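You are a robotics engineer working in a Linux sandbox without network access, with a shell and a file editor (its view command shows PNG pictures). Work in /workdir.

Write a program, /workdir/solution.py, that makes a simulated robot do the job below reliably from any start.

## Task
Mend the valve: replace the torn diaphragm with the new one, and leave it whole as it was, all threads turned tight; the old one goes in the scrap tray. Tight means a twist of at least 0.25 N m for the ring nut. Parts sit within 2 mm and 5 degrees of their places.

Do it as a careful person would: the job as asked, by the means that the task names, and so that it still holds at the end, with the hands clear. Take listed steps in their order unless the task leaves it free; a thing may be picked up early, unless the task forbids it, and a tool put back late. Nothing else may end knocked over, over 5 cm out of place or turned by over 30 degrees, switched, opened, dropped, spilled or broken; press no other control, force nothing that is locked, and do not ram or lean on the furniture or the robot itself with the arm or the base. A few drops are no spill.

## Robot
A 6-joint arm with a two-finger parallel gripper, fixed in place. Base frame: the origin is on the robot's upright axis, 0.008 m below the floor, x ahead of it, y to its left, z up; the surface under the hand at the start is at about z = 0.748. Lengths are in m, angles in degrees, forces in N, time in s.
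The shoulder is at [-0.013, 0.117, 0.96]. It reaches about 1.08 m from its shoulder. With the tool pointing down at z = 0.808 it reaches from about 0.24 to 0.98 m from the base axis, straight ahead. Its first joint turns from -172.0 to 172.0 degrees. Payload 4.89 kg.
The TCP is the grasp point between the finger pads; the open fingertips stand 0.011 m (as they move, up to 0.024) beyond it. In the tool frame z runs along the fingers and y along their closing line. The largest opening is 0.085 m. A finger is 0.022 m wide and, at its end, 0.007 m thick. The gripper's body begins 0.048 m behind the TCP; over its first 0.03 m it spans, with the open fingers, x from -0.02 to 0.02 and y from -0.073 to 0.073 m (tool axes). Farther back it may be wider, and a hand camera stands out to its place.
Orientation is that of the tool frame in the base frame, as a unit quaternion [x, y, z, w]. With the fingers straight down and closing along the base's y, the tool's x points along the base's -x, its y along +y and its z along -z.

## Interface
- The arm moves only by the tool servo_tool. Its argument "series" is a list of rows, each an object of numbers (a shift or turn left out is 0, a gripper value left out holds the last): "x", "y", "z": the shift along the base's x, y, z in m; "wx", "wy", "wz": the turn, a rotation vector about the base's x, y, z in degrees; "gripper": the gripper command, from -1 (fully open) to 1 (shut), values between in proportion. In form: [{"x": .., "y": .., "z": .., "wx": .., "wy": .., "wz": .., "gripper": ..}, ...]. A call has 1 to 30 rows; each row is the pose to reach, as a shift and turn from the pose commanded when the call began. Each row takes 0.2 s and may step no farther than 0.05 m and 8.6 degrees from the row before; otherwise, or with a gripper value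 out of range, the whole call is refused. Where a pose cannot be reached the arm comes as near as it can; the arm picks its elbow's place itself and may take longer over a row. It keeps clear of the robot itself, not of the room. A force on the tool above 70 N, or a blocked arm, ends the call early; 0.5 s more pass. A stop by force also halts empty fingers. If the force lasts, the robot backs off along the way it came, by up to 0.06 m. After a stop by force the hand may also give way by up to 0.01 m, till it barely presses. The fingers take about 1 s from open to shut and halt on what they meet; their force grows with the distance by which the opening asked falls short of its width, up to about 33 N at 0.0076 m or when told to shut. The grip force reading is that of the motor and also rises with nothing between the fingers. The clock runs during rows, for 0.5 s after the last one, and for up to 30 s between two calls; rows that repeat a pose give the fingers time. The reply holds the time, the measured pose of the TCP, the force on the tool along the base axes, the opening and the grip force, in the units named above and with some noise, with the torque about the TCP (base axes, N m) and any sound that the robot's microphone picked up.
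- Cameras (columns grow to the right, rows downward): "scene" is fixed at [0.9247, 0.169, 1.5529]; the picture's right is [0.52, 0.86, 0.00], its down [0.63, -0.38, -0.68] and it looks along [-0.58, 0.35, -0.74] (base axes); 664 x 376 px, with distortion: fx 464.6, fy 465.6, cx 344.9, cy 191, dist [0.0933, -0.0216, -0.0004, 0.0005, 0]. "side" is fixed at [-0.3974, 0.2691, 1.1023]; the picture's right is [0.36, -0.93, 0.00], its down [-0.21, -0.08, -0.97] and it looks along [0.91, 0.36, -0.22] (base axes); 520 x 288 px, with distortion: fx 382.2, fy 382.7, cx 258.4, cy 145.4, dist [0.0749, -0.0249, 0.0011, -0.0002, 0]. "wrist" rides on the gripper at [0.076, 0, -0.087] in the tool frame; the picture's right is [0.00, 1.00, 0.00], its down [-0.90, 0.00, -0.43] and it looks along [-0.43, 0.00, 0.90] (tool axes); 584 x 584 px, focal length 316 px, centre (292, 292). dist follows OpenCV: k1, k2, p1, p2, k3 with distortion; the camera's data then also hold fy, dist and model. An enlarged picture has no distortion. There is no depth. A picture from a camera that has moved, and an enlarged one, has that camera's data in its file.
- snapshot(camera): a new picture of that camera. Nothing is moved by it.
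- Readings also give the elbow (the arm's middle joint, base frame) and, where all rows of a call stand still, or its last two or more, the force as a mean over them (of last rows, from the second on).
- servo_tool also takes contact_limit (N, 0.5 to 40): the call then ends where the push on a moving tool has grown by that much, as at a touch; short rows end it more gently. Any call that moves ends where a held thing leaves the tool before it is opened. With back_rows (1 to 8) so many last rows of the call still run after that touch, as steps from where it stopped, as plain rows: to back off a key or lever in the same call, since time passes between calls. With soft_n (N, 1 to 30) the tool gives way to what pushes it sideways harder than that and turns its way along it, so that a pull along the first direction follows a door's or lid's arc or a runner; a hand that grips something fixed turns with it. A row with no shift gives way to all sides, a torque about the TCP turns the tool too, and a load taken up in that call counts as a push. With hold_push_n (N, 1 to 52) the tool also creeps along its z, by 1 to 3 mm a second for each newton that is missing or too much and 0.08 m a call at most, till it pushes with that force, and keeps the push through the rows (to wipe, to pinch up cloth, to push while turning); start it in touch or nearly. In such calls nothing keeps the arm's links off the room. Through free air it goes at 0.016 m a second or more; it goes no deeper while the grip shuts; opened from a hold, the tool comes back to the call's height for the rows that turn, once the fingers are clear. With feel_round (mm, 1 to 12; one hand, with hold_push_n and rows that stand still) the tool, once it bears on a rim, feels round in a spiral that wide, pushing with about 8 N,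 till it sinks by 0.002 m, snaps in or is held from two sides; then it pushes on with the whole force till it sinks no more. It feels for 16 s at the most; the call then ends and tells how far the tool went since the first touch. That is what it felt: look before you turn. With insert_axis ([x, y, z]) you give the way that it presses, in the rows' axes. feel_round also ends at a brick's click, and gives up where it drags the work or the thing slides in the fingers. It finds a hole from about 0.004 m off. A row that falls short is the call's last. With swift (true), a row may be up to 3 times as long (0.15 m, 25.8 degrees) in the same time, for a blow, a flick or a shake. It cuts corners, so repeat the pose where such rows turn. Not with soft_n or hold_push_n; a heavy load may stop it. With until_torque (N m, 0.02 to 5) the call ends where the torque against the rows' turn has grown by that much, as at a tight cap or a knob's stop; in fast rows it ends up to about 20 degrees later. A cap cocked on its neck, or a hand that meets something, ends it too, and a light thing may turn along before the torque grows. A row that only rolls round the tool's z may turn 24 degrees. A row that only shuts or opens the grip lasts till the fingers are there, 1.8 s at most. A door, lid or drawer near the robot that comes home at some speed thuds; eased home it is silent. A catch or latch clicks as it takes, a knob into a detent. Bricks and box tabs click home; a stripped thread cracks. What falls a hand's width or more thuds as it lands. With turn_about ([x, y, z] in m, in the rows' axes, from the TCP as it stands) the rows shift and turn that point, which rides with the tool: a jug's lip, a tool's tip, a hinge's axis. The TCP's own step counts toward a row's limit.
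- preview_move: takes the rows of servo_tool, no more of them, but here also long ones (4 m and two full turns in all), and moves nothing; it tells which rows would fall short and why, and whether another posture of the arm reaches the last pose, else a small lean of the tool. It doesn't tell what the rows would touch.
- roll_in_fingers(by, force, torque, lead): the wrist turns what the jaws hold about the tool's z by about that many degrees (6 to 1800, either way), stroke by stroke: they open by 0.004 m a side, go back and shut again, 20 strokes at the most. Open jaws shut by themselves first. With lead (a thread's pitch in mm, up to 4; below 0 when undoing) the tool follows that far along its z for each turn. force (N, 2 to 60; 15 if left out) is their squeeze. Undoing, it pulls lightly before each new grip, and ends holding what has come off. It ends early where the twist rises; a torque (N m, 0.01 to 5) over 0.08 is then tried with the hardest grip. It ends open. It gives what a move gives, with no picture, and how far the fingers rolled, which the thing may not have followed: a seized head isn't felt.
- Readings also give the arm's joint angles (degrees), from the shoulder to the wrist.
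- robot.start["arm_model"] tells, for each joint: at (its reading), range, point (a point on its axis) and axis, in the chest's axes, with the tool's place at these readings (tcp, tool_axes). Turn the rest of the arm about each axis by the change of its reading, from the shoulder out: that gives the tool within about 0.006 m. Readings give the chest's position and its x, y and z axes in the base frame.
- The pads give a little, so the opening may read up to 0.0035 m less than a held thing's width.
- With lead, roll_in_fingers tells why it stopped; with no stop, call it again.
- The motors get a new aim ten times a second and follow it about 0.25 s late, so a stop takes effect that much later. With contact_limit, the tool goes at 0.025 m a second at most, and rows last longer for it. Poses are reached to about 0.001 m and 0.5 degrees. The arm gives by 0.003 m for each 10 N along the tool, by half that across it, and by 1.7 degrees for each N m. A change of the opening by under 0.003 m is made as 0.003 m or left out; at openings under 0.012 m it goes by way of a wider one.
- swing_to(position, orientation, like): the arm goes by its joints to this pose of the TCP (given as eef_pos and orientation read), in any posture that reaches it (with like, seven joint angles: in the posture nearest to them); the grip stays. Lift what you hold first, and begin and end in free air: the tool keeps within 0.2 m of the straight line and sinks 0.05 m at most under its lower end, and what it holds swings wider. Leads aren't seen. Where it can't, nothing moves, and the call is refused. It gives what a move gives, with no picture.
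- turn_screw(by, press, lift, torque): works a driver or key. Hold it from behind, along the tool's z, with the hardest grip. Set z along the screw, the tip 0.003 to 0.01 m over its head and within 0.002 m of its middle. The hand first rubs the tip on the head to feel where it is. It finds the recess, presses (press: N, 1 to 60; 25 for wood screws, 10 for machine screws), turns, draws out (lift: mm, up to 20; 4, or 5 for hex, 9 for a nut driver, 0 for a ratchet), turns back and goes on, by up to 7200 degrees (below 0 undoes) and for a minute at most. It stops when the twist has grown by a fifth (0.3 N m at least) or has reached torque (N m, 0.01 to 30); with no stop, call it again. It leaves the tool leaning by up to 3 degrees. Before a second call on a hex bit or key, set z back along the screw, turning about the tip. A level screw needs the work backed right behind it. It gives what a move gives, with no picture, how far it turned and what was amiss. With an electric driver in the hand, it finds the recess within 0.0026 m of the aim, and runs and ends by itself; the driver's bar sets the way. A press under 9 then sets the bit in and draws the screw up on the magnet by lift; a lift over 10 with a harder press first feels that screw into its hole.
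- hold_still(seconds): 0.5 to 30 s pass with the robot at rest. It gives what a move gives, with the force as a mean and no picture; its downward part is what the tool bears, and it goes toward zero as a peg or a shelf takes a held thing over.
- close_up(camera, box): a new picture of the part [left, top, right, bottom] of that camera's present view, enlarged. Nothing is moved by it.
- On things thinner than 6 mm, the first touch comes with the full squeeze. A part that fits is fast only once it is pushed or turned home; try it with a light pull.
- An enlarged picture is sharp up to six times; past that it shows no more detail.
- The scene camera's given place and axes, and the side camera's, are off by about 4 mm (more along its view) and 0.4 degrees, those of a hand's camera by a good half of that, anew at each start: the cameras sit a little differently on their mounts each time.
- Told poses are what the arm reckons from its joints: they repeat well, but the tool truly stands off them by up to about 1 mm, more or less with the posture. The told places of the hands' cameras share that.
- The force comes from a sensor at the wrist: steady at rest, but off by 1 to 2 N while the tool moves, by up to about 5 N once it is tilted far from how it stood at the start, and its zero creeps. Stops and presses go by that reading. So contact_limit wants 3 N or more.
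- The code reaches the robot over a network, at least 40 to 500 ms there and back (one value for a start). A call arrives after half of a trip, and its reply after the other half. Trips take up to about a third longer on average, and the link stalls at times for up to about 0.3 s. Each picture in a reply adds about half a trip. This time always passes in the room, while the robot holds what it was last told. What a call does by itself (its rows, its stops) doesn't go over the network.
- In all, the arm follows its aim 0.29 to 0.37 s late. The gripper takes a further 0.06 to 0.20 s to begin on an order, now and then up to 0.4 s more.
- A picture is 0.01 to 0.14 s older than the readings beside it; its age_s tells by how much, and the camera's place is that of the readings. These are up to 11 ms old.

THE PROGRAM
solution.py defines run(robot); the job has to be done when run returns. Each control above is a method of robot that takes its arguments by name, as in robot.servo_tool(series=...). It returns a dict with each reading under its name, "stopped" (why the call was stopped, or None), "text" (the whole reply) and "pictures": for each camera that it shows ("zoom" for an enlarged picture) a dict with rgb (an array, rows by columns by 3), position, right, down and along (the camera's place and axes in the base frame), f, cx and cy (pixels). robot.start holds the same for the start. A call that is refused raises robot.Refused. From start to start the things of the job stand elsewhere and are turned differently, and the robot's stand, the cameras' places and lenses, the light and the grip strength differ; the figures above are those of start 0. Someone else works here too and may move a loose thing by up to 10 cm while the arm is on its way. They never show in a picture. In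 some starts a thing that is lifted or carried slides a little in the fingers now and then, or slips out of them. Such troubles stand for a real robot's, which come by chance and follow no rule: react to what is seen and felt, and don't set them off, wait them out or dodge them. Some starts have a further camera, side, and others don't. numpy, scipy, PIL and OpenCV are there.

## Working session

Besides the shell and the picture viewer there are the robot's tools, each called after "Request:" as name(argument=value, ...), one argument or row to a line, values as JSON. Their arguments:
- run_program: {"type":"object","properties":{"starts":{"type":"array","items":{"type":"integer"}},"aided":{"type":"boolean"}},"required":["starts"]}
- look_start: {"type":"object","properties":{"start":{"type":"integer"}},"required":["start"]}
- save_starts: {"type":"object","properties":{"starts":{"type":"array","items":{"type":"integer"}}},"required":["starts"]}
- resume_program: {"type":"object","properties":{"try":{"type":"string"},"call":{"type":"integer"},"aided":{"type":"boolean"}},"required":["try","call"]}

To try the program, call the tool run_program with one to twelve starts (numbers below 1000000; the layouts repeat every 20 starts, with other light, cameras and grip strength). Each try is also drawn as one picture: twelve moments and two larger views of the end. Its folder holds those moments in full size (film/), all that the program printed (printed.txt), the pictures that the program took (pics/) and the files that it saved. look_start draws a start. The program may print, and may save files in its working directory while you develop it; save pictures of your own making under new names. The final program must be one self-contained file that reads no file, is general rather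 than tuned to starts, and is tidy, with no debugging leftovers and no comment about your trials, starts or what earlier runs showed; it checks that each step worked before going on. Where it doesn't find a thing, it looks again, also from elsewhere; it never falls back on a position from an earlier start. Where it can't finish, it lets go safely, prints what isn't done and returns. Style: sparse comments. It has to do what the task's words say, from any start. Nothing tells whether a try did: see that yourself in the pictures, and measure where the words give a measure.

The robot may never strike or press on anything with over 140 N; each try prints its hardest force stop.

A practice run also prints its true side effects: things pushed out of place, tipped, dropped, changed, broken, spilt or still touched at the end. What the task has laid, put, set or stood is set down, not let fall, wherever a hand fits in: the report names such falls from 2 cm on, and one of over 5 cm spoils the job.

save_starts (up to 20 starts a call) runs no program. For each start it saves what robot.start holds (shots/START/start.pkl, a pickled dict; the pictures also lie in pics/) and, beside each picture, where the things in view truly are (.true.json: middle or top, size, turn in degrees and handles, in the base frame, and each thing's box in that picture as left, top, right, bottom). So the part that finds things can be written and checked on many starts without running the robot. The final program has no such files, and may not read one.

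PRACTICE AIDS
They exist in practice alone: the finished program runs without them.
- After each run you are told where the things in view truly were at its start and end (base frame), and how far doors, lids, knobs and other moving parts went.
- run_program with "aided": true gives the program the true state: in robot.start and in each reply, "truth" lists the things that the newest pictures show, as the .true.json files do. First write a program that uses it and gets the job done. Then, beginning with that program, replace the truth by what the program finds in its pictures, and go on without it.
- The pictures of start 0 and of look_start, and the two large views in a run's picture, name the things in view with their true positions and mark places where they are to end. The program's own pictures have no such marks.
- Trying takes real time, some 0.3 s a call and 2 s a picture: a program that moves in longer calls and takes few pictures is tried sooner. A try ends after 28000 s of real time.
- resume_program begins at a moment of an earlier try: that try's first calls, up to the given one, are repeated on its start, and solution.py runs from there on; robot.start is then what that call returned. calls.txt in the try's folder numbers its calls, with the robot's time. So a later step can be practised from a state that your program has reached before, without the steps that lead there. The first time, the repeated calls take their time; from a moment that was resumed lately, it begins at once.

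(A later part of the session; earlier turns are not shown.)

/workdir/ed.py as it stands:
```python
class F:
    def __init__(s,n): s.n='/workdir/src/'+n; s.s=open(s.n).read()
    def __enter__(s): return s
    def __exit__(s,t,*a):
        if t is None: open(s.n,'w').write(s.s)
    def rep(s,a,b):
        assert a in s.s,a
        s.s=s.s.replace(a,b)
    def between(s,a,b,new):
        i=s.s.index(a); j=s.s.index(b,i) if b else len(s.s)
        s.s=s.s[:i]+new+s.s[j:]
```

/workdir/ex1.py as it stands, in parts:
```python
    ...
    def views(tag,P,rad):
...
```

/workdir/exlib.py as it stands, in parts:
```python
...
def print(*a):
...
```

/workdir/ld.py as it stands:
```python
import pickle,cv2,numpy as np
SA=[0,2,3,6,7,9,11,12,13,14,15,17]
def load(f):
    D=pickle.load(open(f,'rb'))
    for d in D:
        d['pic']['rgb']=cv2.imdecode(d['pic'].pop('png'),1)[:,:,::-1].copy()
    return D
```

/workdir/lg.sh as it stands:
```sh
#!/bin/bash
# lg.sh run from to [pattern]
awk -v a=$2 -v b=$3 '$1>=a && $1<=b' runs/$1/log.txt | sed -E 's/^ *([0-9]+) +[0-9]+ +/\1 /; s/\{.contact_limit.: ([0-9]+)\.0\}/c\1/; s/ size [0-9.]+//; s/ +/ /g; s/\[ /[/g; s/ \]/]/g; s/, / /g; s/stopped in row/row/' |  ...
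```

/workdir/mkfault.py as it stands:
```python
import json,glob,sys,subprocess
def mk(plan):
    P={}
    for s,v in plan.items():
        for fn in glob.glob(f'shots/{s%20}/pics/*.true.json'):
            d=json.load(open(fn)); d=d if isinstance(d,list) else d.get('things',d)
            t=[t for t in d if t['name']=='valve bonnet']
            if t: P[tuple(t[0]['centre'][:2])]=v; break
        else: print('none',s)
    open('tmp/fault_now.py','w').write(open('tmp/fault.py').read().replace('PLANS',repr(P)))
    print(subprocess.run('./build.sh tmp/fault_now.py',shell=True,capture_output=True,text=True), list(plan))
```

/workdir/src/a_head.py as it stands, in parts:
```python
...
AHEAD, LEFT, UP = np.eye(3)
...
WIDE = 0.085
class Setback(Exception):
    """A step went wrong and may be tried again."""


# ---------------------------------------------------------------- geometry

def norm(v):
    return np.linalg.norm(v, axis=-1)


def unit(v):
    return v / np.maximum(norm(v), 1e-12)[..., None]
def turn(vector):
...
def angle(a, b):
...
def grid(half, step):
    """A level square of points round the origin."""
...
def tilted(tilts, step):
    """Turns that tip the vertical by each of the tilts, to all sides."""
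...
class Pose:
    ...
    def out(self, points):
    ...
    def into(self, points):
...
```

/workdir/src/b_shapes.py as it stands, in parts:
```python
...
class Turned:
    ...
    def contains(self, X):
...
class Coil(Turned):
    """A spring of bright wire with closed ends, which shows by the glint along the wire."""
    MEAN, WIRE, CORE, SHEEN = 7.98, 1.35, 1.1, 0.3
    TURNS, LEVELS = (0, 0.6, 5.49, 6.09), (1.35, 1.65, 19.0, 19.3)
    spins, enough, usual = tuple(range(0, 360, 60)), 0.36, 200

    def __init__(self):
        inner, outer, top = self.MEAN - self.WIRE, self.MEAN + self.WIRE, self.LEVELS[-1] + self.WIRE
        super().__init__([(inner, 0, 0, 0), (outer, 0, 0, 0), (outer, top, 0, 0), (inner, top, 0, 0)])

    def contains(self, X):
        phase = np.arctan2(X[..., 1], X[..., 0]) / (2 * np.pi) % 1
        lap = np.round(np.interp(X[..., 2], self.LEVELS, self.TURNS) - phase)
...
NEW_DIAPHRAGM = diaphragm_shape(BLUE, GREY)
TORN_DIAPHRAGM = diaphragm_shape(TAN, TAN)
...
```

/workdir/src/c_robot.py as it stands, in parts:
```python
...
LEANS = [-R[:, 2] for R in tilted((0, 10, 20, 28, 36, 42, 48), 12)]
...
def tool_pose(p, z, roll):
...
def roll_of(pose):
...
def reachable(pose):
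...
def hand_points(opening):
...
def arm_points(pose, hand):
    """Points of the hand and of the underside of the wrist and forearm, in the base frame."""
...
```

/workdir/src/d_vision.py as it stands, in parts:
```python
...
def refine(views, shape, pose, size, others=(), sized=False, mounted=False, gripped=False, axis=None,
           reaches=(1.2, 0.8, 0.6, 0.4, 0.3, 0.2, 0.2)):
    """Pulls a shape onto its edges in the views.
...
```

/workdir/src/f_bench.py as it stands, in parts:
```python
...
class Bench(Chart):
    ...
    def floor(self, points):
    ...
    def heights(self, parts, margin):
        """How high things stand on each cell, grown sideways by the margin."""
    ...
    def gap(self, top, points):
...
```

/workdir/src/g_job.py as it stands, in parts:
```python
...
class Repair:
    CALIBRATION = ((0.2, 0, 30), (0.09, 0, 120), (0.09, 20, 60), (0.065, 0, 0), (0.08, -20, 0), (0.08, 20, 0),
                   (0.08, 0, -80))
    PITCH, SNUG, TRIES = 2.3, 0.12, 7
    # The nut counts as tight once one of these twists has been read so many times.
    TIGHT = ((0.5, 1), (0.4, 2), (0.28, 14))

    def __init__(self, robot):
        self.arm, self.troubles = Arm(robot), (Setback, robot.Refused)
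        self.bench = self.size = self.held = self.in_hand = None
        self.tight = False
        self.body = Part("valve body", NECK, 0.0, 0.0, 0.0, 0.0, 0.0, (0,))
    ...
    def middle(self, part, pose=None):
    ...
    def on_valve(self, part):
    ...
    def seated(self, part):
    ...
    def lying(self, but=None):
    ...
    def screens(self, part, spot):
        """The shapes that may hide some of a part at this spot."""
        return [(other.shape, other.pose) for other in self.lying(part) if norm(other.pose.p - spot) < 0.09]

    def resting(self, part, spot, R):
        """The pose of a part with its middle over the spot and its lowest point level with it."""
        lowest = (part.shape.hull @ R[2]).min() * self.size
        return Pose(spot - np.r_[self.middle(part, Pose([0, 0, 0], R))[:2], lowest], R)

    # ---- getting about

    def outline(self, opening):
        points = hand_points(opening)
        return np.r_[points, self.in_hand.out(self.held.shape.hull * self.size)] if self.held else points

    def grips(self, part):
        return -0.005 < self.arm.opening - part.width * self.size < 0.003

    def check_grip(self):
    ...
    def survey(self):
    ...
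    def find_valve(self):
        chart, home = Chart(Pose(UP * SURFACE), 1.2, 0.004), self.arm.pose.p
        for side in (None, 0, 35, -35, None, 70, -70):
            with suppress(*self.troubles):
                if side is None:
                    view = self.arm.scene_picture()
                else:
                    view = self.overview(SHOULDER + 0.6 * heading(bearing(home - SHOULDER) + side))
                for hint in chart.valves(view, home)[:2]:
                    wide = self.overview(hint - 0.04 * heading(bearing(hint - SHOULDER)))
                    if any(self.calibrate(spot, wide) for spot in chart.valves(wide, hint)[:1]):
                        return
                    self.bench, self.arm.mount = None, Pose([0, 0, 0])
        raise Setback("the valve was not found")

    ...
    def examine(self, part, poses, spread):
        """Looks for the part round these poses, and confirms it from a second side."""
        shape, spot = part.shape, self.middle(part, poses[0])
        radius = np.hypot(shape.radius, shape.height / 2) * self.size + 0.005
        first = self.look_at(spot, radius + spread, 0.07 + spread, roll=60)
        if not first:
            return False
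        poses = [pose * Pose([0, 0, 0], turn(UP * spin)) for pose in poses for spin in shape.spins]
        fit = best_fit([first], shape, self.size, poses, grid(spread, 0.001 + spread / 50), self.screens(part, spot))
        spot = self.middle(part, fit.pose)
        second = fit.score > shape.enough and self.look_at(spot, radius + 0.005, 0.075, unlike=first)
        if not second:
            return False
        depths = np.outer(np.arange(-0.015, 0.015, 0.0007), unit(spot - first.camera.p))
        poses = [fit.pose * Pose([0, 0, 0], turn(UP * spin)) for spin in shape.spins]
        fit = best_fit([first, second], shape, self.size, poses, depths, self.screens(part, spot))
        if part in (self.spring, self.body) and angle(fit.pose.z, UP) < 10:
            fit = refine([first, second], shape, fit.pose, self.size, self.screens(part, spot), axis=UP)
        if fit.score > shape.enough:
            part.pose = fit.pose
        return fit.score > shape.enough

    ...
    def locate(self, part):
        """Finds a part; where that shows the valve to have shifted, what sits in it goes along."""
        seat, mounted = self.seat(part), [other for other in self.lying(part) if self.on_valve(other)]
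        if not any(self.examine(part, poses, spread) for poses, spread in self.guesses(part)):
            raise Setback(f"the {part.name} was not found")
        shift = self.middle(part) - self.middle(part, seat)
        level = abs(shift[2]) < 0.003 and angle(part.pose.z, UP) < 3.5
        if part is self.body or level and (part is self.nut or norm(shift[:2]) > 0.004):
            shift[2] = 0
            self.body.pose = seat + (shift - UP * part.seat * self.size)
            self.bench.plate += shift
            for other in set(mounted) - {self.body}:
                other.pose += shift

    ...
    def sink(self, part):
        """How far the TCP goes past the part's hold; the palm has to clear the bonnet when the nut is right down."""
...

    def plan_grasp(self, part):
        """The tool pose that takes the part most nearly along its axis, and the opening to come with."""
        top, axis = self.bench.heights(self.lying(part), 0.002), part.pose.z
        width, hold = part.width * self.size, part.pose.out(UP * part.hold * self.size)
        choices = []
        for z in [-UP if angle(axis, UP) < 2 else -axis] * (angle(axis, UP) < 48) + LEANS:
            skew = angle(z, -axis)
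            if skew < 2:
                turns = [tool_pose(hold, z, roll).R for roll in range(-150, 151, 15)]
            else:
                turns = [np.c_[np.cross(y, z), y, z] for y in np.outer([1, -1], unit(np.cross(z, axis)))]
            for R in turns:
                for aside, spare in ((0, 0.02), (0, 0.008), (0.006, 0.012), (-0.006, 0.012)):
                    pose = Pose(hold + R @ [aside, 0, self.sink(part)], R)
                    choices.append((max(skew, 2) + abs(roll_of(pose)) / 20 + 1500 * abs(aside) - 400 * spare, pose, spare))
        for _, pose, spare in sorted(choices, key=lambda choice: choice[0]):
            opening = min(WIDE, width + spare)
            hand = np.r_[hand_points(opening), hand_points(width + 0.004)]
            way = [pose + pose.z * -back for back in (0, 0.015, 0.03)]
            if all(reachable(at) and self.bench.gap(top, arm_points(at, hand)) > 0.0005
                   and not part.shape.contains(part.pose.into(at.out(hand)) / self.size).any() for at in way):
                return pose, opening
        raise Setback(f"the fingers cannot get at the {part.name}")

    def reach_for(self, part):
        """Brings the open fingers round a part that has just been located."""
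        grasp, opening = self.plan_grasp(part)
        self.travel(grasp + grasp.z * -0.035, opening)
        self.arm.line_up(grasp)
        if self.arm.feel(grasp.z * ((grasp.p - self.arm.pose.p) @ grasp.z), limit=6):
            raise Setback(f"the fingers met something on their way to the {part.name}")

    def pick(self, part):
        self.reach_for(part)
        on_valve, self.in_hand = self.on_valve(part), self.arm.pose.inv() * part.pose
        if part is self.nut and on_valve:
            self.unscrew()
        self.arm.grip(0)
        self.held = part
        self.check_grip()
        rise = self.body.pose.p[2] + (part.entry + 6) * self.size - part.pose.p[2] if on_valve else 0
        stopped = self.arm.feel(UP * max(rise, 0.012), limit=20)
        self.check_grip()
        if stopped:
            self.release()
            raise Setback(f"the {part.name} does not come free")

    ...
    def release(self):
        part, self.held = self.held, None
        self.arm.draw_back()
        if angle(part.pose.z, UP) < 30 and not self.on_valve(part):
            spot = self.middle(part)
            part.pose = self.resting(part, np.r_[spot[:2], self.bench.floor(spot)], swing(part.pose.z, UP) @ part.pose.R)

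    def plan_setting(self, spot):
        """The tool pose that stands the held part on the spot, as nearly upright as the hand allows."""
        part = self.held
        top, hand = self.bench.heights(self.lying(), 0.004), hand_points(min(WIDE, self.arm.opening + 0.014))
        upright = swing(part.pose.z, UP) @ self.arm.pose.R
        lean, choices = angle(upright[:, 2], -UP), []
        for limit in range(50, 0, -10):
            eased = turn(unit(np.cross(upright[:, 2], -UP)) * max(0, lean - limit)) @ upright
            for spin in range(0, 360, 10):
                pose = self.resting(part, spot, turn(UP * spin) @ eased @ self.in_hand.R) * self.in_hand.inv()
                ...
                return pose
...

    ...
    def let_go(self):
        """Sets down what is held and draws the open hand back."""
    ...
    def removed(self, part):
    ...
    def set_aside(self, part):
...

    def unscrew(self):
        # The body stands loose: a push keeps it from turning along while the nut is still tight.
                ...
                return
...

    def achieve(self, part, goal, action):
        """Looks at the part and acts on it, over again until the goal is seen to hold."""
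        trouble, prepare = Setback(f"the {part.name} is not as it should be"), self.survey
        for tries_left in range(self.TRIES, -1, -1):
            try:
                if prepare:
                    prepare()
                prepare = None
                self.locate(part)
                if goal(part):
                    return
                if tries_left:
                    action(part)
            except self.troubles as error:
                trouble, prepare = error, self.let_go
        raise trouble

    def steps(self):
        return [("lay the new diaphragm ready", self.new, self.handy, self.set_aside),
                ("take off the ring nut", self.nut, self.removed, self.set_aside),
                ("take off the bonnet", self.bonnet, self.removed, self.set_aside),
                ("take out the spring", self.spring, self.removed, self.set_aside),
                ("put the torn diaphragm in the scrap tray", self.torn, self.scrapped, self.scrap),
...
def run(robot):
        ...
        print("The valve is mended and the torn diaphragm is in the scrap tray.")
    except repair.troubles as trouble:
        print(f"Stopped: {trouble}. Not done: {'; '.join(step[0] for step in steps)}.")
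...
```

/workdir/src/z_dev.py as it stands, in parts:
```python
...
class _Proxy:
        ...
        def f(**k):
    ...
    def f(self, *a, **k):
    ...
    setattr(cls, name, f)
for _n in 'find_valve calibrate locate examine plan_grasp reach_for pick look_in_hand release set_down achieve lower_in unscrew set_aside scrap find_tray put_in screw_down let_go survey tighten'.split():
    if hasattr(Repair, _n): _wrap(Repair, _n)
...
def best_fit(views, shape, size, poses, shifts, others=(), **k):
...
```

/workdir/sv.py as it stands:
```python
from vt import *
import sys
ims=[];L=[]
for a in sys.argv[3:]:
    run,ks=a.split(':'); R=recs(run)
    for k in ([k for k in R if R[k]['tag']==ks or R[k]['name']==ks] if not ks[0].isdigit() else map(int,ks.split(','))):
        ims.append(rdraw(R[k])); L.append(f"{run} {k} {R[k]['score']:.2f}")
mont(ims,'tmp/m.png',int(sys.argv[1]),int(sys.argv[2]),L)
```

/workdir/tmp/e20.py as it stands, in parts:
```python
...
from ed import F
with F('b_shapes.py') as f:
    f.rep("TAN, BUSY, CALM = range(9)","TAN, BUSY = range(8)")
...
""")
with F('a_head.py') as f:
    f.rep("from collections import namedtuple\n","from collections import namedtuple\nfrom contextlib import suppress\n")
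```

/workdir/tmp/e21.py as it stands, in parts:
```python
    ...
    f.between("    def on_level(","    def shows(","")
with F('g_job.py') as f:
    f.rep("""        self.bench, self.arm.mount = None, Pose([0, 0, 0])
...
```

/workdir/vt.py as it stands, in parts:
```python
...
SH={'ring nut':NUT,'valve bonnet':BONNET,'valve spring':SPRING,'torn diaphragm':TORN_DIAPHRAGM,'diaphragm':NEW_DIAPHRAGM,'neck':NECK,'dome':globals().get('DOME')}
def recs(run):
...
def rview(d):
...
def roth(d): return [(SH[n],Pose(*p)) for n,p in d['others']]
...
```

```bash
cd /workdir && ./lg.sh 016_start28 140 175 '\*|!' 170 | head -12; ./lg.sh 016_start28 520 546 '\*|!' 170; echo; ./lg.sh 016_start26 400 425 '\*|!' 170; echo;  ./lg.sh 016_start31 560 800 '\*|!' 170 | head -60
```

```text
149 !! DROP ('nut-' 0.3) 7
155 !! set_down Setback('the ring nut is not in the fingers')
164 * 16 fit ring nut 1 score 0.15 at [-0.66 -37.23 73.16] tilt 2.5 err [-1.2 -37.2 50.98] 0 old
168 * 17 fit ring nut 1 score 0.27 at [5.18 -8.76 -1.03] tilt 19.2 err [3.41 -6.19 -23.74] 0 old
173 * 18 fit ring nut 1 score 0.29 at [25.4 -12.25 -27.45] tilt 90.3 err [34.87 -12.34 -59.31] 0 old
522 * 60 fit valve bonnet 2 score 0.74 at [0.24 -0.1 0.19] tilt 0.1 err [0.09 -0.02 -0.48] 0 old
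530 * 61 fit ring nut 1 score 0.60 at [-2.65 -125.19 -50.71] tilt 179.6 err [-2.86 -125.05 -92.16] 0 old
534 * 62 fit ring nut 2 score 0.57 at [-2.74 -125.11 -50.57] tilt 179.4 err [-2.97 -124.99 -92.02] 0 old
534 !! plan_grasp Setback('the fingers cannot get at the ring nut')
542 * 63 fit ring nut 1 score 0.59 at [-2.68 -125.21 -50.51] tilt 179.5 err [-2.9 -125.09 -91.97] 0 old
546 * 64 fit ring nut 2 score 0.58 at [-2.77 -125.15 -50.35] tilt 179.4 err [-3.02 -125.04 -91.81] 0 old
546 !! plan_grasp Setback('the fingers cannot get at the ring nut')

405 !! DROP ('spring+' 0.5) 6
408 !S slide spring [10.73 36.88 110.48] tilt 90 tool 0
410 !! lower_in Setback('the spring is not in the fingers')
416 * 48 fit valve spring 1 score 0.05 at [45.25 -105.51 36.03] tilt 1.7 err [19.71 -29.26 109.59] 90 old
418 * 49 fit valve spring 1 score 0.39 at [13.92 -74.68 -65.26] tilt 85.5 err [-0.18 0.78 -1.99] 90 
424 * 50 fit valve spring 2 score 0.39 at [13.4 -74.25 -62.6] tilt 84.4 err [-0.78 0.55 0.88] 90 
424 !! plan_grasp Setback('the fingers cannot get at the spring')

560 * 56 fit valve spring 2 score 0.62 at [-116.43 -108.67 -73.56] tilt 0.4 err [0.16 -0.67 -0.94] 0 
572 !! DROP ('spring+' 0.1) 1
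574 !S slide spring [-3.24 29.45 110.76] tilt 90 tool 0
576 !! lower_in Setback('the spring is not in the fingers')
584 * 57 fit valve spring 1 score 0.04 at [-125.92 -105.58 33.81] tilt 3.5 err [6.1 -22.13 107.41] 90 old
586 * 58 fit valve spring 1 score 0.38 at [-135.93 -73.95 -62.75] tilt 89.4 err [1.94 -1.09 -0.46] 90 
593 * 59 fit valve spring 2 score 0.40 at [-137.26 -74.27 -62.12] tilt 91.3 err [1.03 -1.18 -0.2] 90 
612 !S slide spring [2.28 0.41 -0.15] tilt 150 tool 40
612 * in hand True [-9.64 0.03 22.04] [54.29 0.08] -> [-9.64 0.03 22.04] [54.29 0.08] err [0.99 -0.72 -0.44] 150
627 * 60 fit valve spring 1 score 0.58 at [11.03 -117.96 -65.31] tilt 30.0 err [12.03 -0.49 1.78] 150 old
631 * 61 fit valve spring 2 score 0.41 at [13.5 -119.84 -70.67] tilt 30.2 err [14.6 -1.92 -3.61] 150 old
636 * 62 fit diaphragm 1 score 0.79 at [-0.53 0.45 -4.73] tilt 0.4 err [0.08 -0.56 -1.15] 0 
639 * 63 fit diaphragm 2 score 0.77 at [-0.19 0.32 -5.29] tilt 0.4 err [0.42 -0.67 -1.71] 0 
644 * 64 fit valve spring 1 score 0.68 at [13.52 -120.4 -71.39] tilt 27.6 err [15.34 -1.98 -4.07] 150 old
648 * 65 fit valve spring 2 score 0.40 at [13.39 -120.38 -71.37] tilt 27.1 err [15.31 -1.97 -4.01] 150 old
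668 !S slide spring [1.45 0.07 2.81] tilt 155 tool 0
668 * in hand True [0.11 -0.15 34.84] [0.16 0.07] -> [0.11 -0.15 34.84] [0.16 0.07] err [3.24 1.69 0.1] 155
675 * in hand True [0.11 -0.15 34.84] [0.16 0.07] -> [0.11 -0.15 34.84] [0.16 0.07] err [3.57 2.27 -0.4] 155
684 * in hand True [0.11 -0.15 34.84] [0.16 0.07] -> [0.11 -0.15 34.84] [0.16 0.07] err [3.84 1.39 0.1] 155
700 * in hand True [0.11 -0.15 34.84] [0.16 0.07] -> [0.11 -0.15 34.84] [0.16 0.07] err [3.57 2.27 0.2] 155
716 * in hand True [0.11 -0.15 34.84] [0.16 0.07] -> [0.11 -0.15 34.84] [0.16 0.07] err [3.94 1.39 -0.2] 155
724 * in hand True [0.11 -0.15 34.84] [0.16 0.07] -> [0.11 -0.15 34.84] [0.16 0.07] err [3.57 0.97 0.2] 155
730 !! lower_in Setback('the spring does not go in')
737 * in hand True [0.11 -0.15 34.84] [0.16 0.07] -> [0.11 -0.15 34.84] [0.16 0.07] err [3.02 1.09 -1.4] 157
751 * 66 fit valve spring 1 score 0.60 at [-15.1 -123.77 -75.48] tilt 0.6 err [0.49 -0.7 -2.87] 180 
755 * 67 fit valve spring 2 score 0.59 at [-15.59 -123.32 -73.97] tilt 0.4 err [0.01 -0.32 -1.35] 180 
760 * 68 fit diaphragm 1 score 0.79 at [-0.66 0.5 -4.66] tilt 0.3 err [0.93 -0.52 -1.07] 0 
764 * 69 fit diaphragm 2 score 0.78 at [-0.66 0.49 -4.62] tilt 0.2 err [0.91 -0.52 -1.04] 0 
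768 * 70 fit valve spring 1 score 0.58 at [-15.8 -123.12 -72.97] tilt 0.6 err [-0.16 -0.11 -0.36] 180 
773 * 71 fit valve spring 2 score 0.59 at [-15.35 -123.4 -74.22] tilt 0.5 err [0.23 -0.37 -1.6] 180 
796 * in hand True [0.22 -0.28 34.49] [0.3 0.21] -> [0.22 -0.28 34.49] [0.3 0.21] err [1.95 0.04 -1.85] 180
```

```bash
cd /workdir && ./lg.sh 016_start31 294 312 '\. |\*|!' 190 | head -9; echo; ./lg.sh 016_start23 52 75 '\. |\*|!' 190 | head -12; echo; ./lg.sh 014_start8 366 380 '\. |!' 190 | head -8; echo; for s in 20 21 24 25 27 29 23; do t=$(grep DROP runs/016_start$s/log.txt | awk '{print $1}'); ./lg.sh 016_start$s $t $((t+90)) '\* .* 2 score' 170 | head -2; done; for s in 20 21 22 23 24 25 26 27 28 29 30 31; do grep -H '!S' runs/016_start$s/log.txt | grep -v "ring nut" | cut -c10-120; done
```

```text
294 . 88 servo 10 c6 [0.5737 0.5952 0.8746] j6 -0.3 F [0.2 0.0 -0.2] Tz -0.01 w 0.0473 0.0 
297 . 89 servo 3 [0.5737 0.5952 0.8748] j6 -0.3 F [0.0 0.0 0.0] Tz -0.02 w 0.0269 24.3 
300 . 90 servo 9 c20 [0.5735 0.5951 0.905] j6 -0.3 F [0.2 0.2 -1.3] Tz -0.04 w 0.0269 23.4 
302 . 91 servo 14 [0.4619 0.4907 0.9111] j6 -1.2 F [0.0 -0.3 -0.3] Tz -0.01 w 0.0 19.4 row 9: the held thing left the tool 
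302 !S slide bonnet [116.63 -25.56 123.17] tilt 102 tool 0
302 !! set_down Setback('the bonnet is not in the fingers')
305 . 92 servo 3 [0.4617 0.4908 0.9112] j6 -1.2 F [0.4 0.7 -0.4] Tz -0.02 w 0.014 0.1 
307 . 93 servo 6 [0.4616 0.4911 0.9461] j6 -1.2 F [0.2 0.2 -0.7] Tz -0.01 w 0.014 0.0 
311 . 94 servo 12 [0.4615 0.4904 0.963] j6 60.2 F [-0.2 0.4 -0.6] Tz 0.0 w 0.0851 0.0 

52 . 30 servo 3 [0.7615 0.6326 0.8089] j6 -7.8 F [2.1 0.0 0.7] Tz 0.09 w 0.0328 0.0 
54 . 31 servo 9 c6 [0.7735 0.6441 0.7786] j6 -7.6 F [1.8 -0.4 1.1] Tz 0.1 w 0.0328 0.1 
56 . 32 servo 3 [0.7735 0.6441 0.7787] j6 -8.1 F [1.7 0.1 1.2] Tz 0.08 w 0.0108 43.1 
58 . 33 servo 5 c20 [0.7735 0.6441 0.7902] j6 -8.1 F [1.5 0.1 -0.1] Tz 0.06 w 0.0108 42.7 
63 . 34 servo 19 [0.6158 0.5128 0.8393] j6 0.7 F [2.2 0.3 1.0] Tz 0.06 w 0.0108 42.5 
63 * 14 hand diaphragm 1 score 0.62 at [2.09 -113.76 -6.79] tilt 1.6 err [1.03 0.78 -0.98] 0 
63 * in hand True [10.34 0.08 36.39] [-26.7 -0.39] -> [8.42 0. 38.05] [-25.31 -0.25] err [1.23 0.92 -1.2] 0
66 . 36 servo 14 c4 [0.6151 0.5134 0.7996] j6 0.7 F [2.4 0.6 1.1] Tz 0.04 w 0.0 34.3 row 9: the held thing left the tool 
66 !S slide new diaphragm [24.4 -2.02 21.49] tilt 0 tool 27
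66 !! set_down Setback('the new diaphragm is not in the fingers')
68 . 37 servo 3 [0.615 0.5133 0.7996] j6 0.7 F [2.3 0.0 1.2] Tz 0.06 w 0.014 0.1 
70 . 38 servo 6 [0.6012 0.5055 0.831] j6 0.8 F [2.1 -0.1 0.7] Tz 0.07 w 0.014 0.0 

366 . 146 servo 3 [0.7659 0.5561 0.8282] j6 0.2 F [0.2 0.3 1.0] Tz 0.01 w 0.0317 0.0 
367 . 147 servo 3 [0.765 0.5557 0.8284] j6 0.2 F [0.1 0.7 0.6] Tz -0.01 w 0.0317 0.1 
370 . 148 servo 9 c6 [0.765 0.5558 0.7936] j6 0.2 F [0.0 0.8 0.2] Tz 0.01 w 0.0317 0.0 
372 . 149 servo 3 [0.765 0.5557 0.7935] j6 0.2 F [0.0 0.7 0.3] Tz -0.01 w 0.0096 32.9 
374 . 150 servo 5 c20 [0.7647 0.5557 0.8057] j6 0.2 F [0.1 0.7 -0.5] Tz 0.01 w 0.0096 32.7 
376 . 151 servo 14 [0.7573 0.5547 0.8732] j6 -0.1 F [-0.1 0.5 0.3] Tz 0.0 w 0.0 27.1 row 5: the held thing left the tool 
376 !S slide new diaphragm [-6.51 -2.89 79.53] tilt 0 tool 0
376 !! lower_in Setback('the new diaphragm is not in the fingers')

225 * 18 fit ring nut 2 score 0.76 at [5.18 -106.38 -68.19] tilt 0.4 err [0.45 0.4 -0.37] 0 
238 * 20 fit valve bonnet 2 score 0.78 at [0.26 0.46 -0.62] tilt 0.1 err [-0.36 0.27 -0.15] 0 
304 * 32 fit valve bonnet 2 score 0.64 at [-59.27 -185.36 -48.72] tilt 101.5 err [-0.24 -0. -0.03] 102 
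315 * 34 fit valve spring 2 score 0.58 at [-0.07 0.1 -0.15] tilt 0.7 err [0.06 -0.39 0.] 0 
593 * 70 fit ring nut 2 score 0.69 at [98.13 -104.93 -67.89] tilt 0.3 err [0.17 0. -0.04] 0 
600 * 72 fit valve bonnet 2 score 0.72 at [0.49 0.07 0.17] tilt 0.1 err [0.49 -0.09 0.84] 0 
616 * 67 fit valve bonnet 2 score 0.59 at [153.72 -135.72 -45.77] tilt 101.4 err [0.08 -0.53 0.39] 102 
420 * 42 fit diaphragm 2 score 0.69 at [114.72 -32.2 -61.27] tilt 0.0 err [0.82 -0.26 -0.9] 0 
427 * 44 fit neck 2 score 0.74 at [-0.03 -0.21 -0.08] tilt 0.3
265 * 33 fit valve bonnet 2 score 0.58 at [-128.62 -226.3 -47.17] tilt 101.1 err [0.02 -0.28 0.34] 102 
277 * 35 fit valve spring 2 score 0.50 at [0.87 0.45 -0.05] tilt 1.6 err [0.19 0.14 1.24] 0 
402 * 44 fit torn diaphragm 2 score 0.74 at [-67.75 115.84 -66.82] tilt 0.0 err [0.4 -0.36 -0.01] 0 
442 * 47 fit torn diaphragm 2 score 0.70 at [-199.08 21.64 -62.76] tilt 0.1 err [0.05 -0.58 0.06] 0 
start21/log.txt:  260  466    !S slide bonnet [  30.2  -105.67  127.37] tilt 102 tool 0
start22/log.txt:  250  466    !S slide spring [ 228.41 -328.05  728.96] tilt 96 tool 0
start22/log.txt:  252  469    !S slide spring [175.08 292.72 120.78] tilt 90 tool 0
start23/log.txt:   66  101    !S slide new diaphragm [24.4  -2.02 21.49] tilt 0 tool 27
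start23/log.txt:  356  634    !S slide torn diaphragm [-107.91    4.18   86.2 ] tilt 0 tool 0
start25/log.txt:  570  921    !S slide bonnet [ -22.84 -141.4   121.84] tilt 102 tool 0
start25/log.txt:  695 1081    !S slide bonnet [0.34 0.02 5.4 ] tilt 0 tool 0
start26/log.txt:  408  653    !S slide spring [ 10.73  36.88 110.48] tilt 90 tool 0
start27/log.txt:  395  656    !S slide new diaphragm [-48.01 -51.03  83.35] tilt 0 tool 0
start29/log.txt:  209  375    !S slide bonnet [ 123.23 -119.24  118.53] tilt 111 tool 0
start29/log.txt:  211  378    !S slide bonnet [ 3.41 12.45  4.57] tilt 102 tool 0
start30/log.txt:  261  481    !S slide spring [13.66 69.04 36.41] tilt 0 tool 0
start31/log.txt:  302  550    !S slide bonnet [116.63 -25.56 123.17] tilt 102 tool 0
start31/log.txt:  574  919    !S slide spring [ -3.24  29.45 110.76] tilt 90 tool 0
start31/log.txt:  612  972     !S slide spring [ 2.28  0.41 -0.15] tilt 150 tool 40
start31/log.txt:  668 1046    !S slide spring [1.45 0.07 2.81] tilt 155 tool 0
start31/log.txt:  987 1542    !S slide bonnet [-0.87  3.25 85.99] tilt 0 tool 0
```

View /workdir/runs/016_start26/film.png

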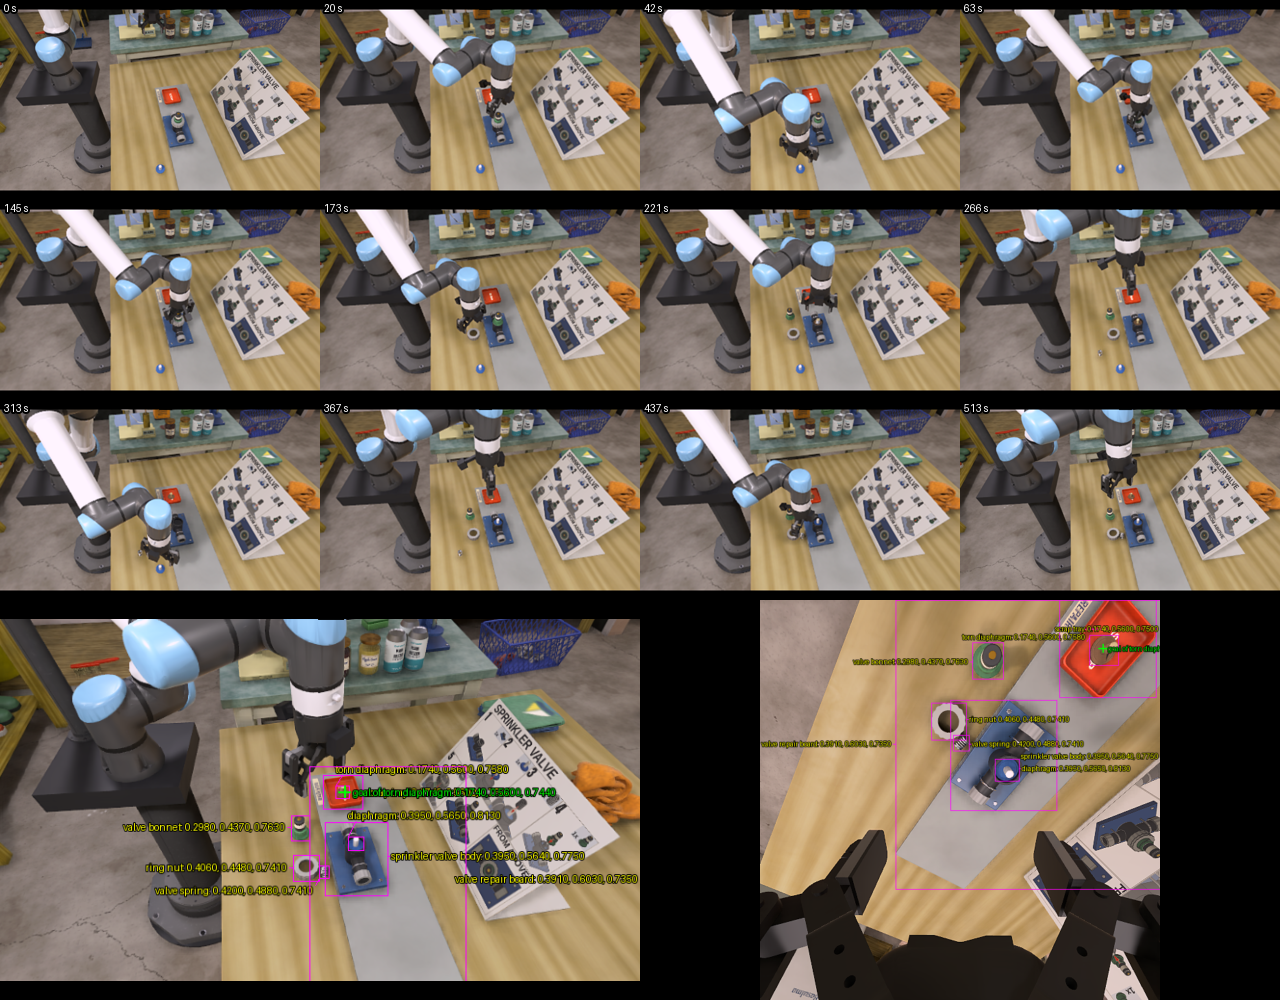

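```bash
cd /workdir && cat vt.py | head -50; python sv.py 4 320 016_start31:58,59,60,61,64,65 016_start26:49,50
```

```text
import time,glob
from ld import *; from mont import mont
for f in sorted(glob.glob('src/[a-y]_*.py')): exec(open(f).read())
np.set_printoptions(precision=3,suppress=True,linewidth=200)
def draw(v,items,w=140):
    im=np.clip(v.rgb*w,0,255).astype(np.uint8)[:,:,::-1].copy()
    for shape,fit,oth in items:
        P,T,K=marks_in(v,shape,fit.pose,fit.size,1.0,oth)
        for u,k in zip(v.project(P),K):
            if k<=GLINT: cv2.circle(im,tuple(np.round(u*8).astype(int).tolist()),10,(0,0,255) if k==EDGE else (0,200,0),-1,cv2.LINE_AA,3)
    return im
def mkview(d,m=Pose([0,0,0])): return View(d['pic'],m,tool=Pose(d['pos'],Rotation.from_quat(d['ori']).as_matrix()),opening=d['w'])
SH={'ring nut':NUT,'valve bonnet':BONNET,'valve spring':SPRING,'torn diaphragm':TORN_DIAPHRAGM,'diaphragm':NEW_DIAPHRAGM,'neck':NECK,'dome':globals().get('DOME')}
def recs(run):
    f=open(f'runs/{run}/views.pkl' if '/' not in run else run,'rb'); R={}
    while 1:
        try: d=pickle.load(f); R[d['k']]=d
        except EOFError: return R
def rview(d):
    R=d['cam'][1]; p=dict(rgb=cv2.imdecode(d['jpg'],1)[:,:,::-1],position=d['cam'][0],right=R[:,0],down=R[:,1],along=R[:,2],f=d['f'],cx=d['centre'][0]+.5,cy=d['centre'][1]+.5)
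    return View(p,tool=Pose(*d['tool']),opening=d['w'])
def roth(d): return [(SH[n],Pose(*p)) for n,p in d['others']]
def rdraw(d): return draw(rview(d),[(SH[d['name']],Fit(Pose(*d['pose']),d['size'],0),roth(d))])
```

View /workdir/tmp/m.png

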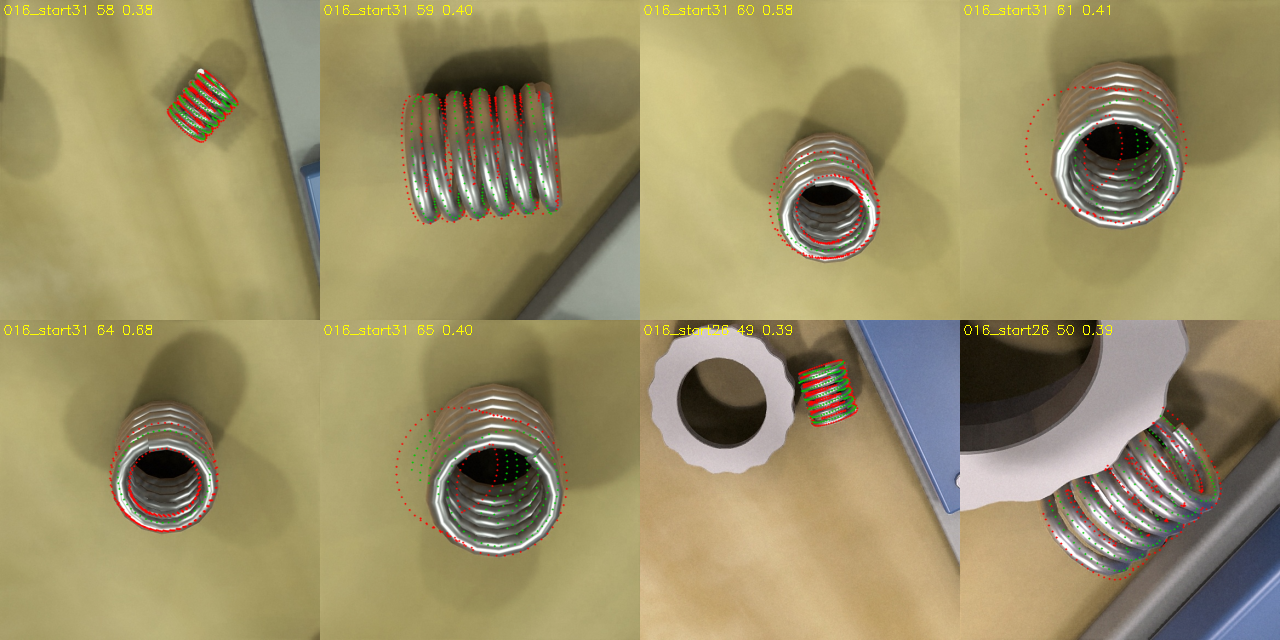

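```bash
cd /workdir && for s in 22 30; do awk '$1>263' runs/016_start$s/log.txt | grep -oE "\* [0-9]+ fit valve spring [12] score [0-9.]+" | awk '{print $8, $2, $6}' | sort -rn | awk 'NR<=8{printf "%s(#%s,v%s) ",$1,$2,$3} END{print NR}'; done; grep -hE "fit valve spring 2" runs/01[456]_*/log.txt | grep -oE "score [0-9.]+" | sort | awk '{a[NR]=$2} END{print NR,a[1],a[5],a[10],a[20],a[int(NR/2)],a[NR]}'; grep -hE "in hand False" runs/01[456]_*/log.txt | wc -l; for n in "ring nut" "valve bonnet" "diaphragm" "torn diaphragm" neck; do for t in "fit $n 2" "hand $n 1"; do grep -hE "[0-9] $t" runs/01[456]_*/log.txt | grep -oE "score [0-9.]+" | sort | awk -v t="$t" '{a[NR]=$2} END{print t,NR,a[1],a[3],a[10],a[int(NR/2)],a[NR]}'; done; done
```

```text
0.26(#72,v1) 0.26(#336,v1) 0.26(#270,v1) 0.25(#204,v1) 0.25(#138,v1) 0.24(#66,v1) 0.24(#468,v1) 0.24(#402,v1) 447
0.28(#175,v1) 0.27(#114,v1) 0.26(#53,v1) 0.26(#433,v1) 0.26(#419,v1) 0.26(#403,v1) 0.26(#358,v1) 0.26(#297,v1) 427
153 0.39 0.40 0.43 0.45 0.55 0.64
0
fit ring nut 2 150 0.53 0.57 0.62 0.74 0.85
hand ring nut 1 54 0.71 0.72 0.74 0.76 0.82
fit valve bonnet 2 179 0.50 0.54 0.63 0.73 0.81
hand valve bonnet 1 60 0.54 0.61 0.66 0.72 0.79
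fit diaphragm 2 164 0.15 0.62 0.69 0.76 0.84
hand diaphragm 1 40 0.54 0.57 0.65 0.69 0.86
fit torn diaphragm 2 83 0.62 0.62 0.66 0.72 0.79
hand torn diaphragm 1 28 0.56 0.64 0.70 0.74 0.83
fit neck 2 60 0.66 0.68 0.74 0.79 0.83
hand neck 1 0     
```

```bash
cd /workdir && cat > tmp/e22.py <<'EOF'
import sys; sys.path.insert(0,'/workdir')
from ed import F
with F('a_head.py') as f:
    f.rep('''    """A step went wrong and may be tried again."""
''','''    """A step went wrong and may be tried again."""


class Crowded(Setback):
    """There is no room for the fingers round a part."""


class Lost(Exception):
    """A part is nowhere on the bench."""
''')
with F('b_shapes.py') as f:
    f.rep("tuple(range(0, 360, 60)), 0.36, 200","tuple(range(0, 360, 60)), 0.32, 200")
with F('g_job.py') as f:
    f.rep('''    # ---- getting about
''','''    def flipped(self, part):
        return part.pose * Pose(UP * part.shape.height * self.size, turn(AHEAD * 180))

    # ---- getting about
''')
    f.rep('raise Setback("the valve was not found")','raise Lost("the valve was not found")')
    f.between("        if fit.score > shape.enough:\n            part.pose = fit.pose","        shift = self.middle(part) - self.middle(part, seat)",'''        if fit.score < shape.enough:
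            return False
        part.pose = fit.pose
        if part is self.spring and fit.pose.z[2] < 0:
            part.pose = self.flipped(part)
        return True

    def guesses(self, part, tilts):
        """Where to look for a part: where it was last, on the valve, at blue spots, and all over the bench."""
        def lies_at(spot):
            spot = np.r_[spot[:2], bench.floor(spot)]
            return [self.resting(part, spot, R) for R in tilted(tilts, 15)]

        bench, seat, half = self.bench, self.seat(part), UP * part.shape.height * self.size / 2
        last = self.middle(part, part.pose or seat)
        tiles = sorted(grid(0.54, 0.09) @ bench.frame.R.T, key=norm)
        askew = [Pose(seat.p + half + UP * rise, R) * Pose(-half) for rise in (0, 0.008, 0.02)
                 for R in tilted({15, 30, 45, *tilts}, 15)]
        if part.pose:
            yield [part.pose], 0.012
        if part is self.new:
            self.survey()
            for spot in sorted(bench.blue_spots, key=lambda spot: norm(spot - last)):
                if bench.frame.into(spot)[1] < bench.back + 0.02:
                    yield lies_at(spot), 0.03
        for shift in tiles:
            x, y, _ = bench.frame.into(last + shift)
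            if part is not self.body and norm((last + shift - seat.p)[:2]) < 0.064:
                yield [seat], 0.012
                yield askew, 0.02
            if part.pose and self.seated(part) and norm(shift) < 0.15:
                yield [part.pose + shift], 0.06
            if part is not self.body and abs(x) < 0.48 and -0.33 < y < bench.back + 0.04:
                yield lies_at(last + shift), 0.05

    def locate(self, part):
        """Finds a part; where that shows the valve to have shifted, what sits in it goes along."""
        seat, mounted = self.seat(part), [other for other in self.lying(part) if self.on_valve(other)]
        if not any(self.examine(part, *guess) for tilts in (part.rests, range(0, 181, 15))
                   for guess in self.guesses(part, tilts)):
            raise Lost(f"the {part.name} was not found")
''')
    f.between("    def plan_grasp(self, part):","    def reach_for(",'''    def grasps(self, part, pose):
        """The tool poses that close across a part's axis, each with its cost."""
        axis, hold = pose.z, pose.out(UP * part.hold * self.size)
        for z in [-UP if angle(axis, UP) < 2 else -axis] * (angle(axis, UP) < 48) + LEANS:
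            skew = angle(z, -axis)
            if skew < 2:
                turns = [tool_pose(hold, z, roll).R for roll in range(-150, 151, 15)]
            else:
                turns = [np.c_[np.cross(y, z), y, z] for y in np.outer([1, -1], unit(np.cross(z, axis)))]
            for R in turns:
                yield max(skew, 2), Pose(hold, R)
                if skew > 30:
                    yield skew + 8, Pose(hold - 0.006 * axis, R)

    def end_grasps(self, part):
        axis = part.pose.z
        for z in (unit(z - axis * (z @ axis)) for z in LEANS if abs(z @ axis) < 0.15):
            for y in (axis, -axis):
                yield 150 + angle(z, -UP), Pose(self.middle(part), np.c_[np.cross(y, z), y, z])

    def plan_grasp(self, part):
        """The tool pose that takes the part most nearly along its axis, and the opening to come with."""
        top, width = self.bench.heights(self.lying(part), 0.002), part.width * self.size
        grasps = list(self.grasps(part, part.pose))
        if part is self.spring:
            grasps += [*self.grasps(part, self.flipped(part)), *self.end_grasps(part)]
        choices = [(cost + abs(roll_of(pose)) / 20 + 1500 * abs(aside) - 400 * spare,
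                    pose * Pose([aside, 0, self.sink(part)]), spare) for cost, pose in grasps
                   for aside, spare in ((0, 0.02), (0, 0.008), (0.006, 0.012), (-0.006, 0.012))]
        for _, pose, spare in sorted(choices, key=lambda choice: choice[0]):
            opening = min(WIDE, width + spare)
            hand = np.r_[hand_points(opening), hand_points(width + 0.004)]
            way = [pose + pose.z * -back for back in (0, 0.015, 0.03)]
            if all(reachable(at) and self.bench.gap(top, arm_points(at, hand)) > 0.0005
                   and not part.shape.contains(part.pose.into(at.out(hand)) / self.size).any() for at in way):
                return pose, opening
        raise Crowded(f"the fingers cannot get at the {part.name}")

''')
    f.rep('''        self.reach_for(part)
        on_valve,''','''        self.reach_for(part)
        if part is self.spring and part.pose.z @ self.arm.pose.z > 0:
            part.pose = self.flipped(part)
        on_valve,''')
    f.between("        if angle(part.pose.z, UP) < 30 and not self.on_valve(part):","    def plan_setting(",'''        if not self.on_valve(part):
            spot, tilt = self.middle(part), angle(part.pose.z, UP)
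            rest = min(part.rests, key=lambda rest: abs(rest - tilt)) if tilt > 45 else 0
            settled = turn(unit(np.cross(UP, part.pose.z)) * (rest - tilt)) @ part.pose.R
            part.pose = self.resting(part, np.r_[spot[:2], self.bench.floor(spot)], settled)

''')
    f.rep("range(50, 0, -10)","range(50, -1, -10)")
    f.rep('''    def unscrew(self):''','''    def make_room(self, part):
        for other in self.lying(part):
            if self.removed(other) and norm(self.middle(other) - self.middle(part)) < 0.085:
                self.locate(other)
                self.set_aside(other)

    def unscrew(self):''')
    f.between("    def achieve(self, part, goal, action):","    def steps(self):",'''    def achieve(self, part, goal, action):
        """Looks at the part and acts on it, over again until the goal is seen to hold."""
        trouble = None
        for attempt in range(self.TRIES + 1):
            try:
                if isinstance(trouble, Crowded):
                    self.make_room(part)
                elif trouble:
                    self.let_go()
                elif attempt == 0:
                    self.survey()
                trouble = None
                self.locate(part)
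                if goal(part):
                    return
                if attempt < self.TRIES:
                    action(part)
            except self.troubles as error:
                trouble = error
        raise trouble or Setback(f"the {part.name} is not as it should be")

''')
    f.rep("    except repair.troubles as trouble:","    except (Lost, *repair.troubles) as trouble:")
    f.rep("PITCH, SNUG, TRIES = 2.3, 0.12, 7","PITCH, SNUG, TRIES = 2.3, 0.12, 9")
with F('z_dev.py') as f:
    f.rep("let_go survey tighten","let_go survey tighten make_room")
EOF
python tmp/e22.py && ./build.sh && sed -n '/def guesses/,/def locate/p' src/g_job.py | head -5; cat t4.py | head -30
```

```text
1400 solution.py
    def guesses(self, part, tilts):
        """Where to look for a part: where it was last, on the valve, at blue spots, and all over the bench."""
        def lies_at(spot):
            spot = np.r_[spot[:2], bench.floor(spot)]
            return [self.resting(part, spot, R) for R in tilted(tilts, 15)]
from vt import *
for f in sorted(glob.glob('keep/v/010*.pkl')):
    R=recs(f)
    for k,d in R.items():
        o=dict(d['others'])
        if d['tag']=='fit' and 'neck' in o and d['name'] in('torn diaphragm','diaphragm','valve spring') and R[k-1]['name']==d['name'] and R[k-1]['tag']=='fit' and R.get(k+1,{}).get('name')!=d['name'] or 0:
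            P=Pose(*o['neck']);s=d['size']
            if norm(P.p-d['pose'][0])>.01: continue
            vs=[rview(R[k-1]),rview(d)];oth=[x for x in roth(d) if x[0] is not NECK]+[(SH[d['name']],Pose(*d['pose']))]
            f1=best_fit(vs[:1],NECK,s,[P+[.003,-.004,0]],grid(.012,.00124),oth)
            f2=refine(vs,NECK,f1.pose,s,oth);f3=refine(vs,NECK,f2.pose,s,oth,axis=UP)
            print(f[11:-4],k,d['name'][:7],*['%.2f %s %.1f |'%(x.score,((x.pose.p-P.p)*1000).round(1),angle(x.pose.z,UP)) for x in(f1,f2,f3)])
```

```bash
cd /workdir && cat > t5.py <<'EOF'
from vt import *
from multiprocessing import Pool
def one(f):
    R=recs(f); out={'torn diaphragm':[], 'diaphragm':[]}
    for k,d in R.items():
        if d['tag']=='fit' and d['name'] in out and d['score']>0.45:
            o=TORN_DIAPHRAGM if d['name']=='diaphragm' else NEW_DIAPHRAGM
            v=rview(d)
            out[d['name']].append((refine([v],SH[d['name']],Pose(*d['pose']),d['size'],roth(d)).score,refine([v],o,Pose(*d['pose']),d['size'],roth(d)).score))
    return f.split('/')[1]+' '+' | '.join('%s min own %.2f max other %.2f'%(n[:4],min(a for a,b in v),max(b for a,b in v)) for n,v in out.items() if v)
if __name__=='__main__':
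    print('\n'.join(Pool(6).map(one,sorted(glob.glob('runs/01[56]_*/views.pkl')))))
EOF
OMP_NUM_THREADS=1 python t5.py
```

```text
015_start1 torn min own 0.70 max other 0.45 | diap min own 0.76 max other 0.43
015_start10 torn min own 0.72 max other 0.54 | diap min own 0.75 max other 0.43
015_start11 torn min own 0.70 max other 0.49 | diap min own 0.76 max other 0.44
015_start12 torn min own 0.68 max other 0.53 | diap min own 0.71 max other 0.43
015_start14 torn min own 0.63 max other 0.47 | diap min own 0.73 max other 0.42
015_start15 torn min own 0.75 max other 0.46 | diap min own 0.73 max other 0.43
015_start16 torn min own 0.74 max other 0.46 | diap min own 0.73 max other 0.43
015_start17 torn min own 0.68 max other 0.41 | diap min own 0.72 max other 0.43
015_start18 torn min own 0.74 max other 0.49 | diap min own 0.77 max other 0.43
015_start19 torn min own 0.71 max other 0.48 | diap min own 0.76 max other 0.43
015_start3 torn min own 0.69 max other 0.47 | diap min own 0.73 max other 0.42
015_start9 torn min own 0.69 max other 0.40 | diap min own 0.74 max other 0.45
016_start20 torn min own 0.74 max other 0.41 | diap min own 0.76 max other 0.43
016_start21 torn min own 0.62 max other 0.55 | diap min own 0.77 max other 0.43
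016_start22 diap min own 0.78 max other 0.42
016_start23 torn min own 0.64 max other 0.49 | diap min own 0.71 max other 0.40
016_start24 torn min own 0.65 max other 0.48 | diap min own 0.69 max other 0.40
016_start25 torn min own 0.65 max other 0.46 | diap min own 0.73 max other 0.41
016_start26 torn min own 0.71 max other 0.48 | diap min own 0.73 max other 0.43
016_start27 torn min own 0.66 max other 0.49 | diap min own 0.68 max other 0.41
016_start28 torn min own 0.69 max other 0.44 | diap min own 0.73 max other 0.42
016_start29 torn min own 0.63 max other 0.41 | diap min own 0.72 max other 0.43
016_start30 diap min own 0.77 max other 0.45
016_start31 torn min own 0.73 max other 0.46 | diap min own 0.77 max other 0.44
```

```bash
cd /workdir && cat > tmp/e23.py <<'EOF'
import sys; sys.path.insert(0,'/workdir')
from ed import F
with F('g_job.py') as f:
    f.between("        fit = best_fit([first, second], shape, self.size, poses, depths","        part.pose = fit.pose\n        if part is self.spring and",'''        views, screens = [first, second], self.screens(part, spot)
        fit = best_fit(views, shape, self.size, poses, depths, screens)
        if part in (self.spring, self.body) and angle(fit.pose.z, UP) < 10:
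            fit = refine(views, shape, fit.pose, self.size, screens, axis=UP)
        twin = {self.new: self.torn, self.torn: self.new}.get(part)
        if fit.score < shape.enough or twin and fit.score < refine(views, twin.shape, fit.pose, self.size, screens).score:
            return False
''')
EOF
python tmp/e23.py; sed -i "s/min own %.2f max other %.2f'%(n\[:4\],min(a for a,b in v),max(b for a,b in v))/margin %.2f'%(n[:4],min(a-b for a,b in v))/" t5.py; OMP_NUM_THREADS=1 python t5.py | grep -oE "margin \S+" | sort | head -3
python - <<'EOF'
from mkfault import mk
mk({26:[('spring+',.5)],28:[('nut-',.3)],30:[('spring-',.2)],31:[('spring+',.1)],32:[('spring-',.35),('nut+',.62)],33:[('nut-',.35),('spring+',.62)],34:[('bonnet-',.3),('spring+',.7)],35:[('torn-',.25),('new+',.85),('nut+',.72)],36:[('spring-',.8),('bonnet+',.7)],37:[('nut-',.25),('bonnet+',.8)],38:[('new+',.78),('spring+',.8),('nut+',.82)],39:[('bonnet-',.1),('spring-',.28),('torn-',.15)]})
EOF
```

```text
margin 0.09
margin 0.16
margin 0.18
CompletedProcess(args='./build.sh tmp/fault_now.py', returncode=0, stdout='1428 solution.py\n', stderr='') [26, 28, 30, 31, 32, 33, 34, 35, 36, 37, 38, 39]
```

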